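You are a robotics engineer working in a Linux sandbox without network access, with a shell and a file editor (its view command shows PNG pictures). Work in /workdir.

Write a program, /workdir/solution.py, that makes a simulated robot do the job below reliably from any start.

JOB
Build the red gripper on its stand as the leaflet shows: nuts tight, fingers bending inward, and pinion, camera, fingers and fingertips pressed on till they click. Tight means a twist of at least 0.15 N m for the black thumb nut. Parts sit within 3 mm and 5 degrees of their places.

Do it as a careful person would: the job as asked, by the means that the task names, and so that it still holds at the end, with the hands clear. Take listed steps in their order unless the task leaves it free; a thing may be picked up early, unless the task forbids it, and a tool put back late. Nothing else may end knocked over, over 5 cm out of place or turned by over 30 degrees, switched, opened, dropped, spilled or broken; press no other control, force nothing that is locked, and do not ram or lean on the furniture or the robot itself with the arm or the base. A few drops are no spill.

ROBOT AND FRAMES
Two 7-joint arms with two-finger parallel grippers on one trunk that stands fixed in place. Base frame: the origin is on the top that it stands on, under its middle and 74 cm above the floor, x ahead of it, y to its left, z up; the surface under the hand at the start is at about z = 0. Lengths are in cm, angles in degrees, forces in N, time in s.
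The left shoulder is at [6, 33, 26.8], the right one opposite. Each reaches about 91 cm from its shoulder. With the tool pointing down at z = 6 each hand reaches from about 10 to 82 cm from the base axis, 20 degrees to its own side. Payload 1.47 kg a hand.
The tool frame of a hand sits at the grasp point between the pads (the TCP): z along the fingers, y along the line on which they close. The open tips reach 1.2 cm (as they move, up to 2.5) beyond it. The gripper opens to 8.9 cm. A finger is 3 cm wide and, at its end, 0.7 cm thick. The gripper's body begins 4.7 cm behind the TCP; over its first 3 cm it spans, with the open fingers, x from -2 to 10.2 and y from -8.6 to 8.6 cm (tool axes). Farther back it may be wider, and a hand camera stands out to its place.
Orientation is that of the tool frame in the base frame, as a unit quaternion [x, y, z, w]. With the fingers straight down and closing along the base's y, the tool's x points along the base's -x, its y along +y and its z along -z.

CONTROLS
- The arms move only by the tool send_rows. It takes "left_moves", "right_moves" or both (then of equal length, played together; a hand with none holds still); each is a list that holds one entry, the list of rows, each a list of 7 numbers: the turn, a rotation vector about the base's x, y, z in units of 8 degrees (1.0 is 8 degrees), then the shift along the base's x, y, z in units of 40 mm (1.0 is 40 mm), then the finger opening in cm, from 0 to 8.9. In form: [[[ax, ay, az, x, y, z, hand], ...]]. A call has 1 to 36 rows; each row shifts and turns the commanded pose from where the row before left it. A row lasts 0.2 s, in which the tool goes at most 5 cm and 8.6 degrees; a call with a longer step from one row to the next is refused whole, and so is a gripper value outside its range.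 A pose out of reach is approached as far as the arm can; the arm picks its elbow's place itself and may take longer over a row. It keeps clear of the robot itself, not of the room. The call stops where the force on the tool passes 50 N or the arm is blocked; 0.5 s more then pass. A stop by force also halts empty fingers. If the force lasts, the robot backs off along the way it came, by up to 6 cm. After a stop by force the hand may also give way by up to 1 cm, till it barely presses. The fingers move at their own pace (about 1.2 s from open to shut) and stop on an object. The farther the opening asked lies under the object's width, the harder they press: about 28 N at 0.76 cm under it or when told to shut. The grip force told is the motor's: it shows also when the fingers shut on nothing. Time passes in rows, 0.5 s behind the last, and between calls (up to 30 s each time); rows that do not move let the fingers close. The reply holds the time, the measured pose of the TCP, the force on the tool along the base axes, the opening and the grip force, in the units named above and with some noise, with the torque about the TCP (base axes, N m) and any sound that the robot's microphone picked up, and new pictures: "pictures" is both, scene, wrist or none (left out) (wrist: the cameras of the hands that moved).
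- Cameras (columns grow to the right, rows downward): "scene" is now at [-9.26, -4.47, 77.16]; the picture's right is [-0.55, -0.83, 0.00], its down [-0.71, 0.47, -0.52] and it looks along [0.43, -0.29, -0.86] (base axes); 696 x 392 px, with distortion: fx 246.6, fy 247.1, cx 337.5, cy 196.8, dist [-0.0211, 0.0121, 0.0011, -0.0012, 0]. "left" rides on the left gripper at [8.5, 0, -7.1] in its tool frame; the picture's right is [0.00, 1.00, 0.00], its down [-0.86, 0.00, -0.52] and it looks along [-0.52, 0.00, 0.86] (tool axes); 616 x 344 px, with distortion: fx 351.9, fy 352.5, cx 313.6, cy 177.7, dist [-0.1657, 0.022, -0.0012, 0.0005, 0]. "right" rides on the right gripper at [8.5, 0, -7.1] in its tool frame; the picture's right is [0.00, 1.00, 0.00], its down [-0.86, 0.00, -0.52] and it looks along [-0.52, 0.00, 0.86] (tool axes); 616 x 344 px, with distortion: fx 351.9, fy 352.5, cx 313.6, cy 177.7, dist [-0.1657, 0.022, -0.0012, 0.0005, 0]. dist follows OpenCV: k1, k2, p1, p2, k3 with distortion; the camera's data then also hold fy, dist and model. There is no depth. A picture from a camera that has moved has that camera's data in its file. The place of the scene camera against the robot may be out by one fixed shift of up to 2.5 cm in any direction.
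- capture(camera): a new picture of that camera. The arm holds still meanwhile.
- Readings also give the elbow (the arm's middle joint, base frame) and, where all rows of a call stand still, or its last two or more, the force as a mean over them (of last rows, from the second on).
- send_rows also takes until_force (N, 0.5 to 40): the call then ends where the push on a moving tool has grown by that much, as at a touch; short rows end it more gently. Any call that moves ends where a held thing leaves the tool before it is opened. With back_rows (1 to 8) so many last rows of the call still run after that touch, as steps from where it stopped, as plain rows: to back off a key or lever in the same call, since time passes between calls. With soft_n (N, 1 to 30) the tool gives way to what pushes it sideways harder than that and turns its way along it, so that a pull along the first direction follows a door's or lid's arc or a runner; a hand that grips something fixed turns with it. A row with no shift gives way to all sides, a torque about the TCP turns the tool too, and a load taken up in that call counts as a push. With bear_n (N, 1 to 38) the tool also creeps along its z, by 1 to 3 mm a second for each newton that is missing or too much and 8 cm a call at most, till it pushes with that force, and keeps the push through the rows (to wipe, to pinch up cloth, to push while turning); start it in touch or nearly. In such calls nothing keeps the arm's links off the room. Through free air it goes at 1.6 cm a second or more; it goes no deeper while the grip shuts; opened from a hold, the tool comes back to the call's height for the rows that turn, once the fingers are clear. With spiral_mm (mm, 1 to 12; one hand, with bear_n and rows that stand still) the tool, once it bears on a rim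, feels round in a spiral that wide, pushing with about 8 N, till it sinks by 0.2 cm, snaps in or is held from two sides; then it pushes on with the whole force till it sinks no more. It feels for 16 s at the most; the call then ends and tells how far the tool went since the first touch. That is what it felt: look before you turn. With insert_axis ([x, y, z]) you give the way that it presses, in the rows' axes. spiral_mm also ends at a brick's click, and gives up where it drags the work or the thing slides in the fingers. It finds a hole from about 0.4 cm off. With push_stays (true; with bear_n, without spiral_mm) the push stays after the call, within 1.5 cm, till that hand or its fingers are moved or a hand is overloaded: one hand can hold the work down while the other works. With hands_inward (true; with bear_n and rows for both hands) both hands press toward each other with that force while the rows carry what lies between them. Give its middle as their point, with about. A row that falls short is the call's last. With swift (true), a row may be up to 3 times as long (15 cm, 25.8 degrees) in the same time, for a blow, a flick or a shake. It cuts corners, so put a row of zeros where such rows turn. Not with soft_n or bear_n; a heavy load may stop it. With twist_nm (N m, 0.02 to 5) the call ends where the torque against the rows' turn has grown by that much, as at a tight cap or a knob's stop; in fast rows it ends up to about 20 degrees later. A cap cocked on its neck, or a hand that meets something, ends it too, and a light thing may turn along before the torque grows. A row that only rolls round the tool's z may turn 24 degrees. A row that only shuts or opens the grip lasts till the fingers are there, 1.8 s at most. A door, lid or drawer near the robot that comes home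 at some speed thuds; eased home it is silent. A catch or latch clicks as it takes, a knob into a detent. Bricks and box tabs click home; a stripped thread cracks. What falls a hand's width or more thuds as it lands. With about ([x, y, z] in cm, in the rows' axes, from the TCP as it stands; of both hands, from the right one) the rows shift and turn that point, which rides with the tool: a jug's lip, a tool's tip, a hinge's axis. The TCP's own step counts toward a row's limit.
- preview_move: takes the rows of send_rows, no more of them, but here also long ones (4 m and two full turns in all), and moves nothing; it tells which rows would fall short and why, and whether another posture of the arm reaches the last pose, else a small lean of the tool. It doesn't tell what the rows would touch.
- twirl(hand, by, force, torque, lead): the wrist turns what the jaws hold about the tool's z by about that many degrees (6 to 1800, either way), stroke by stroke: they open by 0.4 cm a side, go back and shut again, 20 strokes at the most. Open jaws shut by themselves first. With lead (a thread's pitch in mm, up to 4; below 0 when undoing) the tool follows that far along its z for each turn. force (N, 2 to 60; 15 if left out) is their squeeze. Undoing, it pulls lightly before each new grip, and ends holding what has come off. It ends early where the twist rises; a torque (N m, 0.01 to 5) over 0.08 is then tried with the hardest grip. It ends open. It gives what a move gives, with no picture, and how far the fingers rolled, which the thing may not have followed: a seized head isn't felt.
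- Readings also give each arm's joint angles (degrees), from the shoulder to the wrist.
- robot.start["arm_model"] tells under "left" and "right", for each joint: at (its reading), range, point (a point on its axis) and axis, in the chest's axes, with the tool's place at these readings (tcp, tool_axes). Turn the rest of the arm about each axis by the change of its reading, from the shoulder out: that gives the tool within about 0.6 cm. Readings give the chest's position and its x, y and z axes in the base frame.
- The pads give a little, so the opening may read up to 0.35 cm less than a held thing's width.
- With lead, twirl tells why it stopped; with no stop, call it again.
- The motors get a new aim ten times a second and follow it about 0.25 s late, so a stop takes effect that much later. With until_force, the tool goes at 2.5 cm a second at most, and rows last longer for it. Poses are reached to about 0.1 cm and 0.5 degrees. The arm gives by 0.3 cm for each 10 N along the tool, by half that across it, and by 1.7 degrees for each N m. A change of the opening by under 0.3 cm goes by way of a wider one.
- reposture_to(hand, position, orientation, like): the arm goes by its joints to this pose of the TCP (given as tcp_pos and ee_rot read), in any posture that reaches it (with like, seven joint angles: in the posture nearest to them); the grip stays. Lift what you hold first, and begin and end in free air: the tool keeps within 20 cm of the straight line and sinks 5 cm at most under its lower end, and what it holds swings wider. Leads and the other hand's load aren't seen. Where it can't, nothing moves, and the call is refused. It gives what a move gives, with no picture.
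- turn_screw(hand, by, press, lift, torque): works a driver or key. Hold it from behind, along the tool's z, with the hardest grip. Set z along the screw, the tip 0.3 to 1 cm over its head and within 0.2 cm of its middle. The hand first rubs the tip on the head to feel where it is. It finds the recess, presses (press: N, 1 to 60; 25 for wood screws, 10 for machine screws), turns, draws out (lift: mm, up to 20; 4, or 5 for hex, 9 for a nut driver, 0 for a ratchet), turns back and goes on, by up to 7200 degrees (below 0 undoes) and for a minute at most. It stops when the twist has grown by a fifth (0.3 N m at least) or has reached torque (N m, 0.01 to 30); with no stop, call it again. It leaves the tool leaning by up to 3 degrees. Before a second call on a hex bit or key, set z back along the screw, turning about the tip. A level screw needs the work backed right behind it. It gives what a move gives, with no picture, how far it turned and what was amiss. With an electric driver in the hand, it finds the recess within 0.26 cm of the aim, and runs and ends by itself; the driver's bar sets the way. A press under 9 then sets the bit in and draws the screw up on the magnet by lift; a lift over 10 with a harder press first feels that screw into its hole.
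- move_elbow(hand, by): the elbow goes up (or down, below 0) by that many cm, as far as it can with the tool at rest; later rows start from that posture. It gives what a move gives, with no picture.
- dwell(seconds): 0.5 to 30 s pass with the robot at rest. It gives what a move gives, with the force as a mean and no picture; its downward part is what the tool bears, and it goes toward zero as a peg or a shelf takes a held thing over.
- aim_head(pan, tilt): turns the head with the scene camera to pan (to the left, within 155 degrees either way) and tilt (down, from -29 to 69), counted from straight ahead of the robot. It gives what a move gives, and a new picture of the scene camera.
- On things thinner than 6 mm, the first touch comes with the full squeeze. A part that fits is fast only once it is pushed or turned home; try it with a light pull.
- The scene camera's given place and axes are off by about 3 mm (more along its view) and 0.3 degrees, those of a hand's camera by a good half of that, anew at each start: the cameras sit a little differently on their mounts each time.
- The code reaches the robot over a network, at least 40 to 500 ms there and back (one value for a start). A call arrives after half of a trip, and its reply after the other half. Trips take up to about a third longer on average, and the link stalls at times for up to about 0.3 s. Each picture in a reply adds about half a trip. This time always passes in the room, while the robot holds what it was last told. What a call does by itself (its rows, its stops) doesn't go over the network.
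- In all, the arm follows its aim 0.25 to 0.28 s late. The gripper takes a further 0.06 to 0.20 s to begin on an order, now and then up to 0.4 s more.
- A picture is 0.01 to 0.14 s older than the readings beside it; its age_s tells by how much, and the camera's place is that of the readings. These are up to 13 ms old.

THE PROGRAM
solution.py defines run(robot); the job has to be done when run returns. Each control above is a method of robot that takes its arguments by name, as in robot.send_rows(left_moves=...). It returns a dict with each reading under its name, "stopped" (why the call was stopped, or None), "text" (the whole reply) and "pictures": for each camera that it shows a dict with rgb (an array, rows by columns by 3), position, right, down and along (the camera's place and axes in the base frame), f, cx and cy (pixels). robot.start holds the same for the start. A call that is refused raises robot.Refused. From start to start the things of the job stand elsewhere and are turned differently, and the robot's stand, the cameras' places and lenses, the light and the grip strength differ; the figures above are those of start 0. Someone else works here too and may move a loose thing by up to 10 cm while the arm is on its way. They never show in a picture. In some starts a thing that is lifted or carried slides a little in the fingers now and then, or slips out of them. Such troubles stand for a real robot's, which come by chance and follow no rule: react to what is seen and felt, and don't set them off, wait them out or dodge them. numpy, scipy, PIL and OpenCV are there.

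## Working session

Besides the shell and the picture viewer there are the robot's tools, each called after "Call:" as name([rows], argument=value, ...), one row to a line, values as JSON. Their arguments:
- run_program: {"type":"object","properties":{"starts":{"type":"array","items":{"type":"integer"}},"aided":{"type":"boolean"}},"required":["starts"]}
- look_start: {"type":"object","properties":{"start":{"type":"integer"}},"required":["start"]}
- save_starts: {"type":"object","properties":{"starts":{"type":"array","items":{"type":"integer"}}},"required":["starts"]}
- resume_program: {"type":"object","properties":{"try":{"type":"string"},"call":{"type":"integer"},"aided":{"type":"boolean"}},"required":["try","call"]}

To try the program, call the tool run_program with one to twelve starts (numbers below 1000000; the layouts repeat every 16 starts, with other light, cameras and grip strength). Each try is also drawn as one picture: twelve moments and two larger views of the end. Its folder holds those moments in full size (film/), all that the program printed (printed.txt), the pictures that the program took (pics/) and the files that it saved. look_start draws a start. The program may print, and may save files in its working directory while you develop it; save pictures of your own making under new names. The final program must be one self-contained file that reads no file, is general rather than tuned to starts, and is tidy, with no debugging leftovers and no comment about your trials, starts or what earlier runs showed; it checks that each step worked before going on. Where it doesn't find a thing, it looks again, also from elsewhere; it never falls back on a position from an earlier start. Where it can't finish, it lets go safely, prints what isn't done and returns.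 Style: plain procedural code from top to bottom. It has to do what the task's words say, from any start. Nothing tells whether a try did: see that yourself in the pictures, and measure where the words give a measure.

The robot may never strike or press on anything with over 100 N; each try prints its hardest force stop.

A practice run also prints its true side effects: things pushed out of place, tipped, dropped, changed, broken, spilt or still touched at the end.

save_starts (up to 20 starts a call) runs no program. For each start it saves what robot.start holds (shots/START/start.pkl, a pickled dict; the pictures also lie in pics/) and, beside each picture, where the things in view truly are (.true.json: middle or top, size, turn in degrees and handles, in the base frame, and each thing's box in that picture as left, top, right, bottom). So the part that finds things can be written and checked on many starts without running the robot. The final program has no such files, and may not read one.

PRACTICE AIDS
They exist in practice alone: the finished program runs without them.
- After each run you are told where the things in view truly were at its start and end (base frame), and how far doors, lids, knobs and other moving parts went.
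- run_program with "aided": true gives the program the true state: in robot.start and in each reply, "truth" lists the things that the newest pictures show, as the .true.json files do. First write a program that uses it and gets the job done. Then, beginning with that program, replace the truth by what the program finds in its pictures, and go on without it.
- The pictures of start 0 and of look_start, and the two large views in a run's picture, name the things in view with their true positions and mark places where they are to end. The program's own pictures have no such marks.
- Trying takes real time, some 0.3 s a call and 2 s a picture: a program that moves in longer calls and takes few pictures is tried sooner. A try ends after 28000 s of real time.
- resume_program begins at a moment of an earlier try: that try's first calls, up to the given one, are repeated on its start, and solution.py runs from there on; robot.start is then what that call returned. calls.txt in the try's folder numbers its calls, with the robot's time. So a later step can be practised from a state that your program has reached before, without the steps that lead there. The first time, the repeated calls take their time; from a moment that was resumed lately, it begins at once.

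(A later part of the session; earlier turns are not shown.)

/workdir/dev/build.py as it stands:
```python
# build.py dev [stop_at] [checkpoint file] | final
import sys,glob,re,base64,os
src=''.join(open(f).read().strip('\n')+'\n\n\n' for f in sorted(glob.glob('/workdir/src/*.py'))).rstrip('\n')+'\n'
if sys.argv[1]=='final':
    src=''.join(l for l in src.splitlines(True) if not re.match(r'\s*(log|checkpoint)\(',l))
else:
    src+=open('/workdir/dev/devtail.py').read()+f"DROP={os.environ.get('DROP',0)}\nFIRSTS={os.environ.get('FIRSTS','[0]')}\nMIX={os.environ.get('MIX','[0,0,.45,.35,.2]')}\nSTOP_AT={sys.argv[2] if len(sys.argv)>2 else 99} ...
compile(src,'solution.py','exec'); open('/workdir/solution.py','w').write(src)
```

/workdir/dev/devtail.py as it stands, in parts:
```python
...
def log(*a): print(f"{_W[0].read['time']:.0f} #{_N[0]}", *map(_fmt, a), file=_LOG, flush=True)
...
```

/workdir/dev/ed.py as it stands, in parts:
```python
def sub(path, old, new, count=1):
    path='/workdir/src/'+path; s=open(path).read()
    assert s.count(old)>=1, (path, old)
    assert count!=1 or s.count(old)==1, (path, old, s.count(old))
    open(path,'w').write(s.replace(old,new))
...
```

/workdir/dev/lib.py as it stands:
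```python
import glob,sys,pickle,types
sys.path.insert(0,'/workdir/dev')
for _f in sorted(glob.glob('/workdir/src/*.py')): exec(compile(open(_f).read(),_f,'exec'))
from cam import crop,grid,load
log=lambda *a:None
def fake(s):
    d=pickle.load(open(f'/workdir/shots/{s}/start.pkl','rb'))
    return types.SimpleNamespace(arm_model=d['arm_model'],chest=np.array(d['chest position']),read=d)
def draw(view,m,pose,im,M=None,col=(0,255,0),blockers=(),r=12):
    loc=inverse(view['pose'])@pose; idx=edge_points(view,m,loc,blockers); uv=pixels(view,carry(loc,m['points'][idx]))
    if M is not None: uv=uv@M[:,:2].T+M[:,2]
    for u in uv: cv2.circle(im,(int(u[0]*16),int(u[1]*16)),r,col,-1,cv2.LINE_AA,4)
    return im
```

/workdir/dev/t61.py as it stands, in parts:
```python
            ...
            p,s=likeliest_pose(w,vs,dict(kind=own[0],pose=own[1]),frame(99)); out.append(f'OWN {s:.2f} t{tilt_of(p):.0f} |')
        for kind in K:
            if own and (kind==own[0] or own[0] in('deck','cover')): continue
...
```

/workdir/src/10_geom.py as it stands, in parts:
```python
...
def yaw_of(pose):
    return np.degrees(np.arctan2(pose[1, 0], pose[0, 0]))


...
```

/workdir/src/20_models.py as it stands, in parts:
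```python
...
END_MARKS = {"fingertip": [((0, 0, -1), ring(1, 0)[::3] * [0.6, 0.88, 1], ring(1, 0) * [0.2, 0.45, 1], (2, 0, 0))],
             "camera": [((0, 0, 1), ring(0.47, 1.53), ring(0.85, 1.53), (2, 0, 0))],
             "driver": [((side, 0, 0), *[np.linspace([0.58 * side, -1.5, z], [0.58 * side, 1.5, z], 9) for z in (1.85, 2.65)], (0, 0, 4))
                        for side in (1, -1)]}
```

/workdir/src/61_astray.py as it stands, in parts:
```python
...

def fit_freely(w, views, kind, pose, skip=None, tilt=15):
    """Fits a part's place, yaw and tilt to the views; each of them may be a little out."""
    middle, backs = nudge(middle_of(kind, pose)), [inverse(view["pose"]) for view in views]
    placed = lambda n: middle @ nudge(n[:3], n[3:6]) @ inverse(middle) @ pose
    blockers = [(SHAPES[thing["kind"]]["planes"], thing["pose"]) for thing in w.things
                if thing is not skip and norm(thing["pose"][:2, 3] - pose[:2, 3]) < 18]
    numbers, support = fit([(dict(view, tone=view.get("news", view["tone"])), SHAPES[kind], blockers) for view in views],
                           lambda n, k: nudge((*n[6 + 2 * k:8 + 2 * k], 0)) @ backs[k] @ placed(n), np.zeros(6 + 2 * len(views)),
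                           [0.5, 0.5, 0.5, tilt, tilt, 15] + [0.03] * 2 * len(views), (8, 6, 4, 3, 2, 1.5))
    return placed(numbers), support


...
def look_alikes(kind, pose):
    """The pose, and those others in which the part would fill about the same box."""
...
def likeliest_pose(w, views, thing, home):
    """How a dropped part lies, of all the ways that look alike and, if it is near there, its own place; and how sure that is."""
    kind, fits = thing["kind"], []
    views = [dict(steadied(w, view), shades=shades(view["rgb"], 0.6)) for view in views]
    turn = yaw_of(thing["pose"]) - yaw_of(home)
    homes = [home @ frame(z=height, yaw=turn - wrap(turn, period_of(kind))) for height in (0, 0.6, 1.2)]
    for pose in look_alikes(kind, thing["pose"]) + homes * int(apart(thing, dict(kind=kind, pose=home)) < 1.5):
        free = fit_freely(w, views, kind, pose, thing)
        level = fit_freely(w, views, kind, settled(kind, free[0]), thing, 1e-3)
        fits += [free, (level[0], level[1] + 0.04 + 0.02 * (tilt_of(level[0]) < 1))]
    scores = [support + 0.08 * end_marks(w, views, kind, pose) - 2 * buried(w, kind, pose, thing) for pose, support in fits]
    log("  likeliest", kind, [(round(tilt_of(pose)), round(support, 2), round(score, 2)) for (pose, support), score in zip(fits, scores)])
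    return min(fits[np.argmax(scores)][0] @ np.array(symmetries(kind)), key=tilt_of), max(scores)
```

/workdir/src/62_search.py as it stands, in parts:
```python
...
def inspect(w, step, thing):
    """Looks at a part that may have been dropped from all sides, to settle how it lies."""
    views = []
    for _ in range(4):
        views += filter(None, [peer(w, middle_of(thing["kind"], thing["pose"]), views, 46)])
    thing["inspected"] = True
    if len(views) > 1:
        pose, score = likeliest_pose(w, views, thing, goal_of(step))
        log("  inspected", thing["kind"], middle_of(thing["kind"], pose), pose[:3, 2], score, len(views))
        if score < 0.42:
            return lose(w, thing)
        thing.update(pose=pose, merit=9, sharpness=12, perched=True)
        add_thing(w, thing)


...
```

View /workdir/v/a.png

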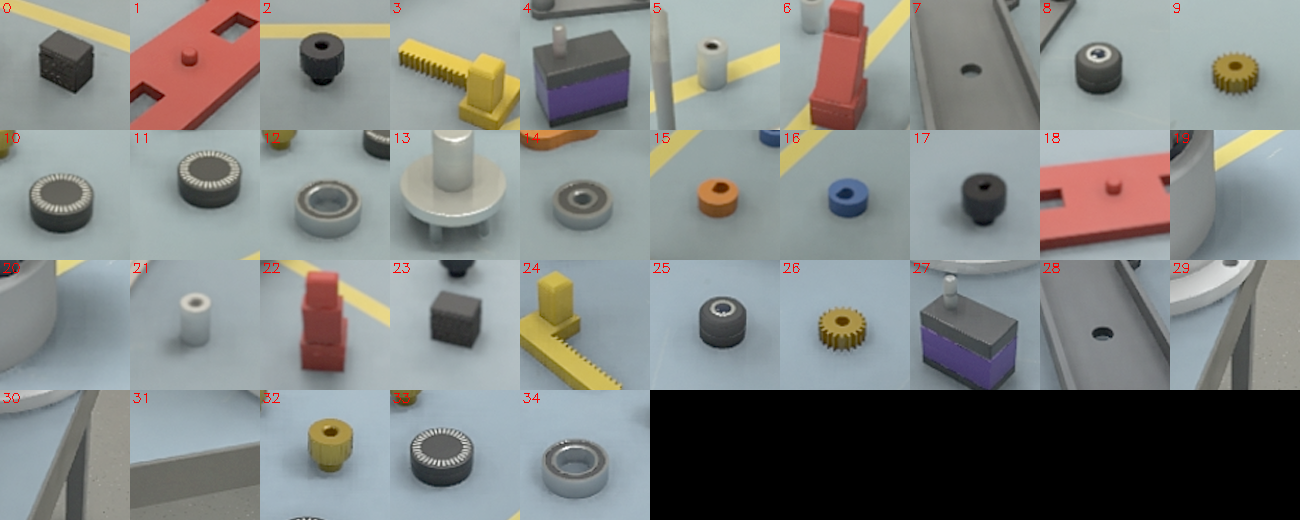

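```bash
cd /workdir; cat > /tmp/e10.py <<'EOF'
exec(open('/workdir/dev/ed.py').read())
A='61_astray.py'
sub(A,'skip=None, tilt=15):','skip=None, tilt=15, reach=8):')
sub(A,'(8, 6, 4, 3, 2, 1.5))\n    return placed','(reach, 0.75 * reach, 0.5 * reach, 3, 2, 1.5))\n    return placed')
sub(A,'''    turn = yaw_of(thing["pose"]) - yaw_of(home)
''','''    start = max((fit_freely(w, views, kind, thing["pose"], thing, 1e-3, reach) for reach in (8, 14, 22)), key=lambda pair: pair[1])[0]
    turn = yaw_of(start) - yaw_of(home)
''')
sub(A,'look_alikes(kind, thing["pose"]) + homes','look_alikes(kind, start) + homes')
sub('62_search.py','score < 0.42','score < 0.5')
EOF
python3 /tmp/e10.py; sed -i 's/        for kind in K:/        for kind in K[:int(sys.argv[1])]:/' dev/t61.py; python3 dev/t61.py 0 | grep OWN | cut -d'|' -f1 | paste - - -
```

```text
0 fingertip 1.280  OWN 0.84 t0 	1 cover 1.271  OWN 0.96 t0 	2 nut 1.282  OWN 0.87 t0 
3 slider 1.227  OWN 0.85 t0 	4 servo 1.121  OWN 0.68 t0 	5 sleeve 1.317  OWN 0.83 t0 
6 finger 1.210  OWN 0.69 t0 	7 deck 1.135  OWN 0.81 t0 	8 camera 1.318  OWN 0.94 t0 
10 fingertip 0.886  OWN -0.32 t0 	12 driver 1.018  OWN 0.25 t0 	17 nut 1.314  OWN 0.75 t0 
18 cover 1.340  OWN 0.78 t0 	21 sleeve 1.293  OWN 0.77 t0 	22 finger 1.156  OWN 0.67 t0 
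23 fingertip 1.333  OWN 0.76 t0 	24 slider 1.318  OWN 0.84 t0 	25 camera 1.444  OWN 1.02 t0 
26 pinion 1.566  OWN 0.73 t0 	27 servo 1.199  OWN 0.73 t0 	28 deck 1.243  OWN 0.86 t0 
33 fingertip 0.921  OWN 0.45 t90 	34 driver 1.093  OWN 0.26 t0 	
```

```bash
cd /workdir; DROP=0.55 FIRSTS='[0,0,0,6,15]' MIX='[.15,.25,.25,.25,.1]' python3 dev/build.py dev; cp -r src /tmp/src_v9
```

```text
(no output)
```

Call:
run_program(starts=[102,103,104,106,107,108], aided=true)

```text
start 102: the program ran to its end; ended at 1166 s after 529 calls; force stops 0; side effects: none; picture: runs/029_start102/film.png
truly, at the start (base frame, cm): servo motor middle [15.6, -25.3, 2.5], turned 1.0 degrees; motor driver middle [21.3, -14.6, 1.6], turned 106.0 degrees; spacer sleeve middle [42.8, -18.2, 1.1], turned -10.0 degrees; spacer sleeve middle [21.2, -5.6, 1.1], turned 180.0 degrees; spacer sleeve middle [35.1, 10.8, 1.1], turned -138.0 degrees; spacer sleeve middle [7.0, -3.3, 1.1], turned 57.0 degrees; guide deck middle [33.0, -8.8, 0.8], turned -102.0 degrees; slotted cover middle [31.7, -44.8, 0.7], turned -121.0 degrees; toothed slider middle [20.9, 9.1, 1.6], turned -180.0 degrees; toothed slider middle [24.8, -66.1, 1.6], turned 116.0 degrees; black thumb nut middle [34.2, -67.0, 1.0], turned -26.0 degrees; black thumb nut middle [35.5, -58.2, 1.0], turned 127.0 degrees; black thumb nut middle [22.9, -57.4, 1.0], turned 38.0 degrees; black thumb nut middle [20.6, -38.5, 1.0], turned 142.0 degrees; brass pinion middle [18.0, -20.3, 0.5], turned -169.0 degrees; gripper finger middle [37.4, -26.0, 2.9], turned 136.0 degrees
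truly, at the end (base frame, cm): servo motor middle [29.3, -27.1, 4.9], turned -90.0 degrees; motor driver middle [29.3, -31.6, 4.0], turned 90.0 degrees; spacer sleeve middle [32.3, -34.2, 4.9], turned -122.0 degrees; spacer sleeve middle [26.1, -21.8, 4.9], turned 150.0 degrees; spacer sleeve middle [32.4, -21.8, 4.9], turned 143.0 degrees; spacer sleeve middle [26.2, -34.2, 4.9], turned 70.0 degrees; guide deck middle [29.3, -28.0, 6.8], turned -90.0 degrees; slotted cover middle [30.4, -8.4, 7.0], turned -59.0 degrees; toothed slider middle [29.9, -29.3, 8.2], turned 90.0 degrees; toothed slider middle [28.7, -26.7, 8.2], turned -90.0 degrees; black thumb nut middle [35.5, -58.2, 1.0], turned 127.0 degrees; black thumb nut middle [22.9, -57.4, 1.0], turned 38.0 degrees; black thumb nut middle [20.6, -38.5, 1.0], turned 142.0 degrees; brass pinion middle [29.3, -28.1, 7.1], turned -158.0 degrees; gripper finger middle [37.4, -26.0, 2.9], turned 136.0 degrees; rubber fingertip middle [36.1, -31.7, 1.0], turned -88.0 degrees

start 103: the program ran to its end; ended at 1429 s after 654 calls; force stops 0; side effects: gr pinion is still touched; picture: runs/029_start103/film.png
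truly, at the start (base frame, cm): servo motor middle [17.8, 19.5, 2.5], turned 63.0 degrees; motor driver middle [31.2, 46.5, 1.6], turned -32.0 degrees; spacer sleeve middle [65.3, 22.7, 1.1], turned 146.0 degrees; spacer sleeve middle [20.7, 25.4, 1.1], turned -84.0 degrees; spacer sleeve middle [26.0, 29.5, 1.1], turned -98.0 degrees; spacer sleeve middle [42.1, 23.6, 1.1], turned 162.0 degrees; guide deck middle [51.9, 21.3, 0.8], turned -129.0 degrees; slotted cover middle [9.0, -16.6, 0.7], turned 50.0 degrees; toothed slider middle [39.7, 33.9, 1.6], turned -65.0 degrees; toothed slider middle [26.4, -18.6, 1.6], turned -42.0 degrees; black thumb nut middle [33.5, 1.4, 1.0], turned -169.0 degrees; black thumb nut middle [13.4, 10.5, 1.0], turned -27.0 degrees; black thumb nut middle [19.6, -12.3, 1.0], turned -39.0 degrees; black thumb nut middle [36.7, 10.4, 1.0], turned -127.0 degrees; brass pinion middle [43.6, 37.9, 0.5], turned -98.0 degrees; gripper finger middle [17.3, 7.1, 2.9], turned -117.0 degrees
truly, at the end (base frame, cm): spacer sleeve middle [35.8, 18.3, 4.9], turned 98.0 degrees; spacer sleeve middle [27.0, 9.5, 4.9], turned 114.0 degrees; guide deck middle [29.3, 16.1, 6.8], turned -135.0 degrees; slotted cover middle [9.0, -16.6, 0.7], turned 50.0 degrees; toothed slider middle [39.7, 33.9, 1.6], turned -65.0 degrees; toothed slider middle [26.4, -18.6, 1.6], turned -42.0 degrees; black thumb nut middle [33.5, 1.4, 1.0], turned -169.0 degrees; black thumb nut middle [13.4, 10.5, 1.0], turned -27.0 degrees; black thumb nut middle [19.6, -12.3, 1.0], turned -39.0 degrees; black thumb nut middle [36.7, 10.4, 1.0], turned -127.0 degrees; brass pinion middle [50.0, 26.0, 8.0], turned 6.0 degrees; gripper finger middle [17.3, 7.1, 2.9], turned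 -117.0 degrees; rubber fingertip middle [26.4, 23.6, 1.0], turned -167.0 degrees; gripper finger middle [24.1, 3.4, 2.9], turned 140.0 degrees; rubber fingertip middle [29.1, 5.3, 1.0], turned 130.0 degrees; palm camera middle [36.0, 56.6, 0.8], turned -143.0 degrees

start 104: the program ran to its end; ended at 1676 s after 834 calls; force stops 0; side effects: none; picture: runs/029_start104/film.png
truly, at the start (base frame, cm): servo motor middle [58.1, 20.1, 2.5], turned 54.0 degrees; motor driver middle [29.5, 39.5, 1.6], turned 37.0 degrees; spacer sleeve middle [56.9, 47.0, 1.1], turned 108.0 degrees; spacer sleeve middle [20.9, 16.5, 1.1], turned 176.0 degrees; spacer sleeve middle [41.0, 9.9, 1.1], turned 47.0 degrees; spacer sleeve middle [41.7, 21.4, 1.1], turned -110.0 degrees; guide deck middle [52.4, 25.2, 0.8], turned -135.0 degrees; slotted cover middle [18.6, -5.4, 0.7], turned -149.0 degrees; toothed slider middle [34.5, 56.1, 1.6], turned 96.0 degrees; toothed slider middle [-9.0, 5.4, 1.6], turned 48.0 degrees; black thumb nut middle [25.3, 7.0, 1.0], turned 100.0 degrees; black thumb nut middle [-1.3, -14.8, 1.0], turned 103.0 degrees; black thumb nut middle [15.5, 24.6, 1.0], turned -161.0 degrees; black thumb nut middle [29.1, -23.1, 1.0], turned 78.0 degrees; brass pinion middle [33.4, 33.5, 0.5], turned -180.0 degrees; gripper finger middle [5.5, 20.2, 2.9], turned -129.0 degrees
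truly, at the end (base frame, cm): spacer sleeve middle [27.0, 9.5, 4.9], turned -116.0 degrees; guide deck middle [29.2, 16.1, 6.8], turned -135.0 degrees; slotted cover middle [29.2, 16.0, 8.3], turned -135.0 degrees; black thumb nut middle [22.6, 13.9, 9.9], turned 59.0 degrees; black thumb nut middle [31.4, 22.6, 9.9], turned -42.0 degrees; black thumb nut middle [35.8, 18.2, 9.9], turned -83.0 degrees; black thumb nut middle [27.0, 9.5, 9.9], turned 59.0 degrees; gripper finger middle [31.5, 18.4, 11.4], turned -135.0 degrees; rubber fingertip middle [27.5, 14.4, 13.9], turned -134.0 degrees; gripper finger middle [27.0, 13.8, 11.4], turned 46.0 degrees; rubber fingertip middle [30.9, 17.8, 13.9], turned 47.0 degrees; palm camera middle [29.2, 16.0, 9.2], turned 121.0 degrees
The gripper is built.

start 106: the program ran to its end; ended at 2269 s after 971 calls; force stops 0; side effects: none; picture: runs/029_start106/film.png
truly, at the start (base frame, cm): motor driver middle [24.1, 25.3, 1.6], turned -11.0 degrees; spacer sleeve middle [44.9, 25.4, 1.1], turned -33.0 degrees; spacer sleeve middle [40.5, 2.9, 1.1], turned 111.0 degrees; spacer sleeve middle [22.3, 18.7, 1.1], turned 101.0 degrees; spacer sleeve middle [53.3, 42.9, 1.1], turned -148.0 degrees; guide deck middle [32.2, 40.0, 0.8], turned -14.0 degrees; slotted cover middle [26.0, -1.4, 0.7], turned -79.0 degrees; toothed slider middle [49.7, 18.4, 1.6], turned -107.0 degrees; toothed slider middle [9.2, -6.6, 1.6], turned -21.0 degrees; black thumb nut middle [28.6, -18.7, 1.0], turned -141.0 degrees; black thumb nut middle [2.2, -12.0, 1.0], turned 77.0 degrees; black thumb nut middle [0.7, 20.2, 1.0], turned 19.0 degrees; black thumb nut middle [34.1, 11.0, 1.0], turned 1.0 degrees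; brass pinion middle [52.6, 27.5, 0.5], turned -56.0 degrees; gripper finger middle [17.6, 13.8, 2.9], turned 26.0 degrees; rubber fingertip middle [5.3, 17.5, 1.0], turned -50.0 degrees
truly, at the end (base frame, cm): spacer sleeve middle [22.7, 13.8, 4.9], turned -96.0 degrees; spacer sleeve middle [35.8, 18.2, 4.9], turned -154.0 degrees; spacer sleeve middle [31.4, 22.7, 4.9], turned 99.0 degrees; spacer sleeve middle [27.0, 9.4, 4.9], turned 110.0 degrees; guide deck middle [29.3, 16.0, 6.8], turned 45.0 degrees; slotted cover middle [29.3, 16.0, 8.3], turned -135.0 degrees; toothed slider middle [28.8, 14.7, 8.2], turned 45.0 degrees; black thumb nut middle [31.4, 22.6, 9.9], turned -27.0 degrees; black thumb nut middle [22.6, 13.9, 9.9], turned -123.0 degrees; black thumb nut middle [35.8, 18.2, 9.9], turned 154.0 degrees; black thumb nut middle [27.0, 9.5, 9.9], turned -50.0 degrees; gripper finger middle [27.0, 13.8, 11.4], turned 45.0 degrees; rubber fingertip middle [27.5, 14.3, 13.9], turned -135.0 degrees; gripper finger middle [31.5, 18.3, 11.4], turned -135.0 degrees; rubber fingertip middle [31.0, 17.7, 13.9], turned -135.0 degrees; palm camera middle [29.3, 16.0, 9.2], turned -109.0 degrees
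The gripper is built.

start 107: the program ran to its end; ended at 900 s after 408 calls; force stops 0; side effects: none; picture: runs/029_start107/film.png
truly, at the start (base frame, cm): motor driver middle [36.5, 18.4, 1.6], turned 75.0 degrees; spacer sleeve middle [28.2, 40.6, 1.1], turned -104.0 degrees; spacer sleeve middle [17.5, 8.1, 1.1], turned -109.0 degrees; spacer sleeve middle [23.5, 29.5, 1.1], turned -11.0 degrees; spacer sleeve middle [26.0, 56.6, 1.1], turned 35.0 degrees; guide deck middle [33.0, 29.9, 0.8], turned 110.0 degrees; slotted cover middle [29.1, -2.8, 0.7], turned -68.0 degrees; toothed slider middle [30.1, -23.3, 1.6], turned 94.0 degrees; black thumb nut middle [8.3, -22.0, 1.0], turned 92.0 degrees; black thumb nut middle [30.7, 11.3, 1.0], turned -10.0 degrees; black thumb nut middle [4.2, 8.8, 1.0], turned 116.0 degrees; black thumb nut middle [42.5, -5.3, 1.0], turned 122.0 degrees; brass pinion middle [10.3, 26.1, 0.5], turned -155.0 degrees; gripper finger middle [10.7, 20.6, 2.9], turned -103.0 degrees; rubber fingertip middle [6.9, -16.4, 1.0], turned 152.0 degrees; gripper finger middle [18.6, -6.0, 2.9], turned 177.0 degrees
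truly, at the end (base frame, cm): servo motor middle [24.3, 18.0, 4.9], turned -91.0 degrees; spacer sleeve middle [27.4, 23.1, 4.9], turned -109.0 degrees; spacer sleeve middle [21.2, 23.1, 4.9], turned -119.0 degrees; guide deck middle [24.4, 17.0, 6.8], turned 90.0 degrees; slotted cover middle [29.1, -2.8, 0.7], turned -68.0 degrees; toothed slider middle [21.7, 49.1, 1.6], turned -149.0 degrees; toothed slider middle [30.1, -23.3, 1.6], turned 94.0 degrees; black thumb nut middle [8.3, -22.0, 1.0], turned 92.0 degrees; black thumb nut middle [4.2, 8.8, 1.0], turned 116.0 degrees; brass pinion middle [14.2, 26.8, 0.5], turned -155.0 degrees; gripper finger middle [34.0, 35.9, 2.9], turned -60.0 degrees; rubber fingertip middle [6.9, -16.4, 1.0], turned 152.0 degrees; gripper finger middle [18.6, -6.0, 2.9], turned 177.0 degrees; rubber fingertip middle [21.7, -16.0, 1.0], turned 132.0 degrees; output flange middle [20.3, 80.0, 2.5], turned -78.0 degrees; large bearing middle [19.3, 72.0, 0.6], turned -90.0 degrees

start 108: the program ran to its end; ended at 2278 s after 994 calls; force stops 0; side effects: none; picture: runs/029_start108/film.png
truly, at the start (base frame, cm): servo motor middle [39.0, 33.9, 2.5], turned 140.0 degrees; motor driver middle [27.8, 27.9, 1.6], turned -172.0 degrees; spacer sleeve middle [38.5, 21.5, 1.1], turned 63.0 degrees; spacer sleeve middle [38.1, 7.0, 1.1], turned 8.0 degrees; spacer sleeve middle [33.9, 50.2, 1.1], turned 128.0 degrees; guide deck middle [14.1, 15.8, 0.8], turned 90.0 degrees; slotted cover middle [31.8, -7.8, 0.7], turned -130.0 degrees; toothed slider middle [30.7, 37.8, 1.6], turned 136.0 degrees; toothed slider middle [12.6, -18.7, 1.6], turned 102.0 degrees; black thumb nut middle [36.0, 16.6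, 1.0], turned -160.0 degrees; black thumb nut middle [19.5, 3.5, 1.0], turned -46.0 degrees; black thumb nut middle [43.1, 4.7, 1.0], turned -24.0 degrees; black thumb nut middle [23.4, -28.2, 1.0], turned -16.0 degrees; gripper finger middle [35.7, -33.5, 2.9], turned 143.0 degrees; rubber fingertip middle [42.4, -10.8, 1.0], turned 123.0 degrees; gripper finger middle [42.0, -20.3, 2.9], turned 126.0 degrees
truly, at the end (base frame, cm): spacer sleeve middle [32.5, 5.8, 4.9], turned -119.0 degrees; guide deck middle [29.3, 12.0, 6.8], turned 90.0 degrees; slotted cover middle [29.3, 12.0, 8.3], turned -90.0 degrees; toothed slider middle [28.6, 13.2, 8.2], turned -91.0 degrees; toothed slider middle [29.9, 11.2, 8.2], turned 90.0 degrees; black thumb nut middle [32.4, 18.2, 9.9], turned -126.0 degrees; black thumb nut middle [32.4, 5.8, 9.9], turned 24.0 degrees; black thumb nut middle [41.2, 47.0, 1.0], turned 53.0 degrees; black thumb nut middle [26.2, 18.2, 9.7], turned -15.0 degrees; gripper finger middle [35.7, -33.5, 2.9], turned 143.0 degrees; rubber fingertip middle [42.4, -10.8, 1.0], turned 123.0 degrees; gripper finger middle [42.0, -20.3, 2.9], turned 126.0 degrees; rubber fingertip middle [22.8, 14.1, 1.0], turned 163.0 degrees; palm camera middle [19.3, 35.4, 0.8], turned 108.0 degrees; gripper leaflet middle [59.8, 10.6, 13.3], turned -98.0 degrees; tennis ball middle [45.8, 49.5, 3.7], turned -90.0 degrees
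```

```bash
cd /workdir; cat > dev/ls.sh <<'EOF'
#!/bin/bash
# ls.sh run from_time to_time [max] [extra filter]
awk -v a=$2 -v b=$3 '$1>=a && $1<=b' /workdir/runs/$1/log.txt | grep -v "  stand \|  load \|REFUSED\|likeliest\|  seen \|  down False\|  built \|STOP send_rows stopped in row 2" | grep -v "${5:-zzzz}" | sed -E 's/([0-9]\.[0-9]{2})[0-9]/\1/g; s/ +/ /g; s/np.float64//g' | cut -c1-135 | head -${4:-50}
EOF
chmod +x dev/ls.sh; for s in 102 103 104 106 107 108; do echo "== $s"; awk '/=== STEP/{if(n)printf "%s:%ds%s ",k,$1-t,f; n=1;t=$1;k=$6;f=""} /FORCED/{f=f"("$4")"} /TOO LONG|END|Trace/{printf "%s:%ds%s %s ",k,$1-t,f,$3}' runs/029_start$s/log.txt; echo; done; grep -h "inspected" runs/029*/log.txt | awk '{print $4, $(NF-1)}' | sort | awk '{a[$1]=a[$1]" "substr($2,1,4)} END{for(k in a)print k,a[k]}'
```

```text
== 102
driver:67s servo:63s sleeve:39s sleeve:49s sleeve:43s sleeve:72s deck:54s pinion:186s(carry) slider:39s slider:40s cover:453s(aside) TOO cover:453s(aside) END 
== 103
driver:119s(stand) servo:166s(aside) sleeve:203s(lift) sleeve:110s(lift) sleeve:49s sleeve:171s(low) deck:106s(low) pinion:455s(stand) TOO pinion:455s(stand) END 
== 104
driver:64s servo:43s sleeve:40s sleeve:52s sleeve:54s sleeve:42s deck:43s pinion:38s slider:48s slider:75s cover:39s nut:63s nut:39s nut:49s nut:66s camera:37s finger:225s(low) finger:43s fingertip:218s(lift) fingertip:327s(aside) END 
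== 106
driver:197s(stand) servo:134s(aside) sleeve:47s sleeve:100s(carry) sleeve:64s sleeve:49s deck:126s(lift) pinion:41s slider:122s(stand) slider:126s(stand) cover:97s(stand) nut:83s nut:43s nut:106s(stand) nut:251s(carry) camera:110s(carry) finger:163s(carry) finger:218s(carry) fingertip:47s fingertip:86s END 
== 107
driver:71s servo:40s sleeve:46s sleeve:54s sleeve:80s sleeve:51s deck:38s pinion:468s TOO pinion:468s END 
== 108
driver:133s(carry) servo:292s(stand) sleeve:44s sleeve:47s sleeve:44s sleeve:99s(low) deck:108s(carry) pinion:211s(lift) slider:149s(low) slider:219s(stand) cover:39s nut:83s(aside) nut:204s(carry) nut:102s(stand) nut:458s(carry) TOO nut:458s(carry) END 
camera  0.99
pinion  0.34 0.54 0.55 0.57 0.58 0.59 0.59 0.61 0.61 0.62 0.68 0.69
finger  0.65 0.74 0.74 0.77 0.77
servo  0.31 0.59 0.64 0.71 0.74
fingertip  0.81 0.81 0.83 0.84 0.84 0.84 0.85 0.88 0.93
driver  0.72 0.79 0.85 0.92
nut  0.58 0.69 0.77 0.80 0.80 0.81 0.84 0.84
deck  0.73 0.77
slider  0.77 0.83 0.84
cover  0.79 0.80 0.86 0.86 0.87 0.91
sleeve  0.49 0.50 0.54 0.60 0.82 0.89
```

```bash
cd /workdir; t=$(grep "STEP 7" runs/029_start107/log.txt | cut -d' ' -f1); dev/ls.sh 029_start107 $t 9999 60
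```

```text
432 #215 fastened True True
432 #215 === STEP 7 pinion cpu 73.13
432 #215 fetch finger left [10.83 20.83] 0.00 1.15 (0 180 -30 0 0) [ 83 -16 0 172 -12 54 -10] False 39.96 0.70
459 #227 grip 2.22 28.10 (-0.80 -0.80 0.40)
462 #229 set down finger [33.85 36.25 0. ] 0.00 [ 9 4 0 151 -31 50 -26] -3.69 26.01
494 #233 down True [-0.05 -0.02 -0.01]
497 #235 push pinion left [10.44 25.94] [4.33 0.76 0. ] [-0.13 0.77 -0.61] [ 80 7 0 160 0 64 -90] 0.33
512 #241 pushed [4.33 0.76 0.04 ] None
514 #242 fetch pinion left [14.47 26.65] 0.00 1.32 (0 0 45 0 0) [ 76 -6 0 169 -21 60 172] False 30.72 0.65
532 #250 fetch pinion right [14.25 26.75] 0.00 1.33 (0 0 58 0 0) [ 48 37 35 124 -157 39 146] False 37.57 0.77
555 #261 calibrate right 3 [ 0.06 -0.06 0.08 -0.05 0.02 0. -0.12 -0.02 -0.05] 0.70 [24.40 16.88 -0.01 ]
572 #268 fetch pinion left [14.30 26.77 ] 0.00 1.27 (0 0 45 0 0) [ 78 -7 0 170 -21 60 172] False 37.46 0.34
599 #279 fetch camera left [16.20 21.67] 0.00 1.38 (0 0 -30 0 0) [ 75 -20 0 176 -28 50 -23] False 40.71 0.88
613 #284 grip 2.14 27.70 (-0.40 0.10 0.40)
615 #286 set down camera [38. 18. 0.] 0.00 [ 38 14 0 136 -30 53 -29] -2.93 26.09
645 #290 down True [ 0.02 -0.00 -0.02]
649 #292 fetch pinion left [14.39 26.83] 0.00 1.28 (0 0 58 0 0) [ -61 13 45 161 12 64 -167] False 35.66 0.33
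655 #296 fetch pinion right [14.21 26.69] 0.00 1.29 (0 0 -30 -0.45 0) [ 87 33 0 116 65 3 109] False 36.20 0.20
675 #306 fetch pinion left [14.26 26.85] 0.00 1.31 (0 0 45 0 0) [ 29 -7 45 168 -13 60 168] False 37.46 0.11
692 #314 fetch pinion left [14.25 26.74] 0.00 1.17 (0 0 45 0 0) [ 79 -7 0 170 -22 60 171] False 40.30 0.20
695 #316 fetch pinion right [14.27 26.73] 0.00 1.38 (0 0 -30 -0.45 0) [ 89 33 0 117 59 -1 122] False 39.36 0.09
713 #324 fetch pinion right [14.26 26.85] 0.00 1.28 (0 0 45 0 0) [ 44 40 35 112 -150 12 126] False 37.52 0.12
726 #330 fetch pinion right [14.21 26.84] 0.00 1.24 (0 0 45 0 0) [ 44 40 35 112 -150 12 126] False 38.45 0.20
732 #334 fetch pinion left [14.24 26.84] 0.00 1.17 (0 0 45 0 0) [ 30 -7 45 169 -13 59 168] False 39.74 0.22
751 #342 fetch pinion left [14.27 26.74] 0.00 1.25 (0 0 58 0 0) [130 15 -45 160 -9 65 166] False 41.77 0.75
762 #348 fetch pinion left [14.25 26.81] 0.00 1.13 (0 0 58 0 0) [ -61 13 45 162 12 64 -167] False 37.04 0.26
779 #355 fetch pinion right [14.23 26.69] 0.00 1.24 (0 0 -30 -0.45 0) [ 86 33 0 115 67 6 104] False 39.60 0.20
797 #364 fetch pinion left [14.27 26.87] 0.00 1.30 (0 0 58 0 0) [ -60 14 45 161 11 64 -167] False 43.43 0.08
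813 #370 fetch pinion right [14.21 26.71 ] 0.00 1.26 (0 0 58 0 0) [ 48 37 35 124 -158 38 147] False 41.67 0.76
833 #378 fetch pinion left [14.24 26.82 ] 0.00 1.27 (0 0 45 0 0) [ 32 -8 45 169 -13 59 167] False 42.60 0.37
859 #389 fetch pinion left [14.31 26.73] 0.00 1.24 (0 0 -36 -0.45 0) [ 69 -19 0 176 -19 57 -12] False 41.74 0.22
867 #393 fetch pinion left [14.31 26.86] 0.00 1.30 (0 0 58 0 0) [121 17 -45 157 -4 67 165] False 45.01 0.33
880 #400 fetch pinion right [14.24 26.82] 0.00 1.29 (0 0 -36 -0.45 0) [ 110 46 -45 114 -70 -31 -100] False 43.33 0.22
900 #408 TOO LONG
900 #408 END
```

```bash
cd /workdir; awk '$1>=514 && $1<=700' runs/029_start107/log.txt | grep -E "seen|fetch|REFUSED|no way|STOP" | sed -E 's/([0-9]\.[0-9]{2})[0-9]/\1/g; s/ +/ /g' | cut -c1-130 | head -40; grep -A12 "STEP 7" runs/022_start27/log.txt | sed -E 's/([0-9]\.[0-9]{2})[0-9]/\1/g; s/ +/ /g' | cut -c1-130;  grep -E "pinion" runs/022_start27/log.txt | sed -E 's/([0-9]\.[0-9]{2})[0-9]/\1/g; s/ +/ /g' | cut -c1-130 | head; python3 dev/rv.py 029_start107:249,267,278,305
```

```text
514 #242 fetch pinion left [14.47 26.65] 0.00 1.32 (0 0 45 0 0) [ 76 -6 0 169 -21 60 172] False 30.72 0.65
526 #246 seen (([14.25 26.75] 0.94 0.60 0.25))
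532 #250 fetch pinion right [14.25 26.75] 0.00 1.33 (0 0 58 0 0) [ 48 37 35 124 -157 39 146] False 37.57 0.77
567 #266 seen (([14.30 26.77 ] 0.94 0.55 0.25))
572 #268 fetch pinion left [14.30 26.77 ] 0.00 1.27 (0 0 45 0 0) [ 78 -7 0 170 -21 60 172] False 37.46 0.34
592 #276 seen (([14.29 26.76] 0.93 0.65 0.25))
599 #279 fetch camera left [16.20 21.67] 0.00 1.38 (0 0 -30 0 0) [ 75 -20 0 176 -28 50 -23] False 40.71 0.88
607 #282 seen (([16.21 21.73 ] 0.90 0.70 0.20))
649 #292 fetch pinion left [14.39 26.83] 0.00 1.28 (0 0 58 0 0) [ -61 13 45 161 12 64 -167] False 35.66 0.33
655 #296 seen (([14.21 26.69] 0.87 0.60 0.25))
655 #296 fetch pinion right [14.21 26.69] 0.00 1.29 (0 0 -30 -0.45 0) [ 87 33 0 116 65 3 109] False 36.20 0.20
670 #303 seen (([14.26 26.85] 0.96 0.58 0.25))
675 #306 fetch pinion left [14.26 26.85] 0.00 1.31 (0 0 45 0 0) [ 29 -7 45 168 -13 60 168] False 37.46 0.11
692 #314 seen (([14.25 26.74] 0.70 0.57 0.25))
692 #314 fetch pinion left [14.25 26.74] 0.00 1.17 (0 0 45 0 0) [ 79 -7 0 170 -22 60 171] False 40.30 0.20
695 #316 seen (([14.27 26.73] 0.93 0.66 0.25))
695 #316 fetch pinion right [14.27 26.73] 0.00 1.38 (0 0 -30 -0.45 0) [ 89 33 0 117 59 -1 122] False 39.36 0.09
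339 #169 === STEP 7 pinion cpu 41.63
339 #169 no pick pinion [10.46 26.11]
339 #169 no pick pinion [10.46 26.11]
346 #173 peer pinion [10.46 26.11 0. ] True
346 #173 fetch finger right [10.63 21.10] 0.00 1.21 (0 180 -15 0 0) [ 85 25 0 126 -8 15 -165] False 39.50 1.91
370 #184 calibrate right 3 [-0.05 0.05 0.20 -0.01 -0.00 0.01 0.17 -0.00 0.18] 0.60 [24.24 17.16 -0.00]
374 #187 seen (([10.72 20.88] 0.70 0.65 0.00))
379 #188 down False [0.05 0.04 0.13]
380 #189 grip 2.15 27.70 (0.70 -0.10 0.50)
380 #190 load finger [-0.05 -0.03 -0. 0. -0. -0.53] 0.58
383 #191 set down finger [ 41.74 -17.85 0. ] 0.00 [ 18 13 0 136 16 42 34] -3.57 25.20
408 #197 push pinion right [10.19 26.07 ] [5.31 0.93 0. ] [-0.13 0.77 -0.61] [ 87 30 0 122 155 25 105] 0.33
427 #204 pushed [ 5.32 0.86 -0.00] None
339 #169 === STEP 7 pinion cpu 41.63
339 #169 no pick pinion [10.46 26.11]
339 #169 no pick pinion [10.46 26.11]
346 #173 peer pinion [10.46 26.11 0. ] True
408 #197 push pinion right [10.19 26.07 ] [5.31 0.93 0. ] [-0.13 0.77 -0.61] [ 87 30 0 122 155 25 105] 0.33
430 #205 fetch pinion left [15.14 26.87] 0.00 1.11 (0 0 45 0 0) [ 77 -7 0 171 -24 60 171] False 32.85 0.31
451 #214 fetch pinion left [15.03 27.25] 0.00 1.32 (0 0 58 0 0) [ -63 14 45 160 11 65 -166] False 34.61 0.95
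472 #223 fetch pinion right [14.94 27.17] 0.00 1.23 (0 0 58 0 0) [ 48 38 35 123 -157 38 146] False 37.52 0.77
500 #234 load pinion [-0.22 -0.01 0. -0. -0. 0. ] 0.50
503 #235 set down pinion [ 42. -32. 0.] 0.00 [ 31 11 0 157 -97 56 167] -1.65 -12.00Traceback (most recent call last):
  File "/workdir/dev/rv.py", line 32, in <module>
    r,ns=a.split(':'); ims+=show(r,map(int,ns.split(',')))
                            ~~~~^^^^^^^^^^^^^^^^^^^^^^^^^^
  File "/workdir/dev/rv.py", line 23, in show
    d=V[n]; v=vw(d); im=v['rgb'][:,:,::-1].copy()
      ~^^^
KeyError: 249
```

```bash
cd /workdir; awk '$1>=514' runs/029_start107/log.txt | grep -E "down|fetch pinion" | sed -E 's/([0-9]\.[0-9]{2})[0-9]/\1/g; s/ +/ /g' | cut -c1-120 | grep -B1 "  *down " | grep -v "^--" | head -24;  grep "out of reach" runs/029_start107/texts.txt | awk '$1>242' | grep -oE "^[0-9]+ |(left|right) hand out of reach[^|]*" | paste - - | sed -E 's/out of reach, approached as far as the arm can://' | cut -c1-260 | head -12
```

```text
514 #242 fetch pinion left [14.47 26.65] 0.00 1.32 (0 0 45 0 0) [ 76 -6 0 169 -21 60 172] False 30.72 0.65
531 #249 down False [-0.35 -1.02 2.02 ]
532 #250 fetch pinion right [14.25 26.75] 0.00 1.33 (0 0 58 0 0) [ 48 37 35 124 -157 39 146] False 37.57 0.77
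570 #267 down False [-0.29 -1.08 1.70]
572 #268 fetch pinion left [14.30 26.77 ] 0.00 1.27 (0 0 45 0 0) [ 78 -7 0 170 -21 60 172] False 37.46 0.34
596 #278 down False [-0.18 -1.13 1.99]
612 #283 down False [-0.09 -0.07 -0.04]
615 #286 set down camera [38. 18. 0.] 0.00 [ 38 14 0 136 -30 53 -29] -2.93 26.09
645 #290 down True [ 0.02 -0.00 -0.02]
655 #296 fetch pinion right [14.21 26.69] 0.00 1.29 (0 0 -30 -0.45 0) [ 87 33 0 116 65 3 109] False 36.20 0.20
674 #305 down False [ 0.25 -1.1 2.74]
713 #324 fetch pinion right [14.26 26.85] 0.00 1.28 (0 0 45 0 0) [ 44 40 35 112 -150 12 126] False 37.52 0.12
724 #329 down False [-0.05 -0.85 1.81]
726 #330 fetch pinion right [14.21 26.84] 0.00 1.24 (0 0 45 0 0) [ 44 40 35 112 -150 12 126] False 38.45 0.20
731 #333 down False [-0.03 -0.81 1.77]
751 #342 fetch pinion left [14.27 26.74] 0.00 1.25 (0 0 58 0 0) [130 15 -45 160 -9 65 166] False 41.77 0.75
761 #347 down False [-0.07 -1.08 1.53 ]
762 #348 fetch pinion left [14.25 26.81] 0.00 1.13 (0 0 58 0 0) [ -61 13 45 162 12 64 -167] False 37.04 0.26
778 #354 down False [1.22 0.87 1.83 ]
779 #355 fetch pinion right [14.23 26.69] 0.00 1.24 (0 0 -30 -0.45 0) [ 86 33 0 115 67 6 104] False 39.60 0.20
796 #363 down False [ 0.17 -1.13 2.91]
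833 #378 fetch pinion left [14.24 26.82 ] 0.00 1.27 (0 0 45 0 0) [ 32 -8 45 169 -13 59 167] False 42.60 0.37
858 #388 down False [-0.17 -1.11 1.96]
867 #393 fetch pinion left [14.31 26.86] 0.00 1.30 (0 0 58 0 0) [121 17 -45 157 -4 67 165] False 45.01 0.33
249 	left hand  row 11 (row 11: the arm would meet the robot's body; short by 0.5 cm and 0.0 degrees) 
250 	left hand  row 1 (row 1: the arm would meet the robot's body; short by 0.3 cm and 0.0 degrees) 
267 	right hand  row 11 (row 11: the arm would meet the robot's body; short by 0.5 cm and 0.0 degrees) 
278 	left hand  row 11 (row 11: the arm would meet the robot's body; short by 0.5 cm and 0.0 degrees) 
305 	right hand  row 9 (row 9: the arm would meet the robot's body; short by 0.3 cm and 0.0 degrees) 
306 	right hand  row 1 (row 1: the arm would meet the robot's body; short by 0.5 cm and 0.0 degrees) 
329 	right hand  row 11 (row 11: the arm would meet the robot's body; short by 0.3 cm and 0.0 degrees) 
333 	right hand  row 12 (row 12: the arm would meet the robot's body; short by 0.5 cm and 0.0 degrees) 
347 	left hand  row 12 (row 12: the arm would meet the robot's body; short by 0.5 cm and 0.0 degrees) 
354 	left hand  row 11 (row 11: the arm would meet the robot's body; short by 0.4 cm and 0.0 degrees) 
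355 	left hand  row 1 (row 1: the arm would meet the robot's body; short by 0.4 cm and 0.0 degrees) 
363 	right hand  row 9 (row 9: the arm would meet the robot's body; short by 0.4 cm and 0.0 degrees) 
```

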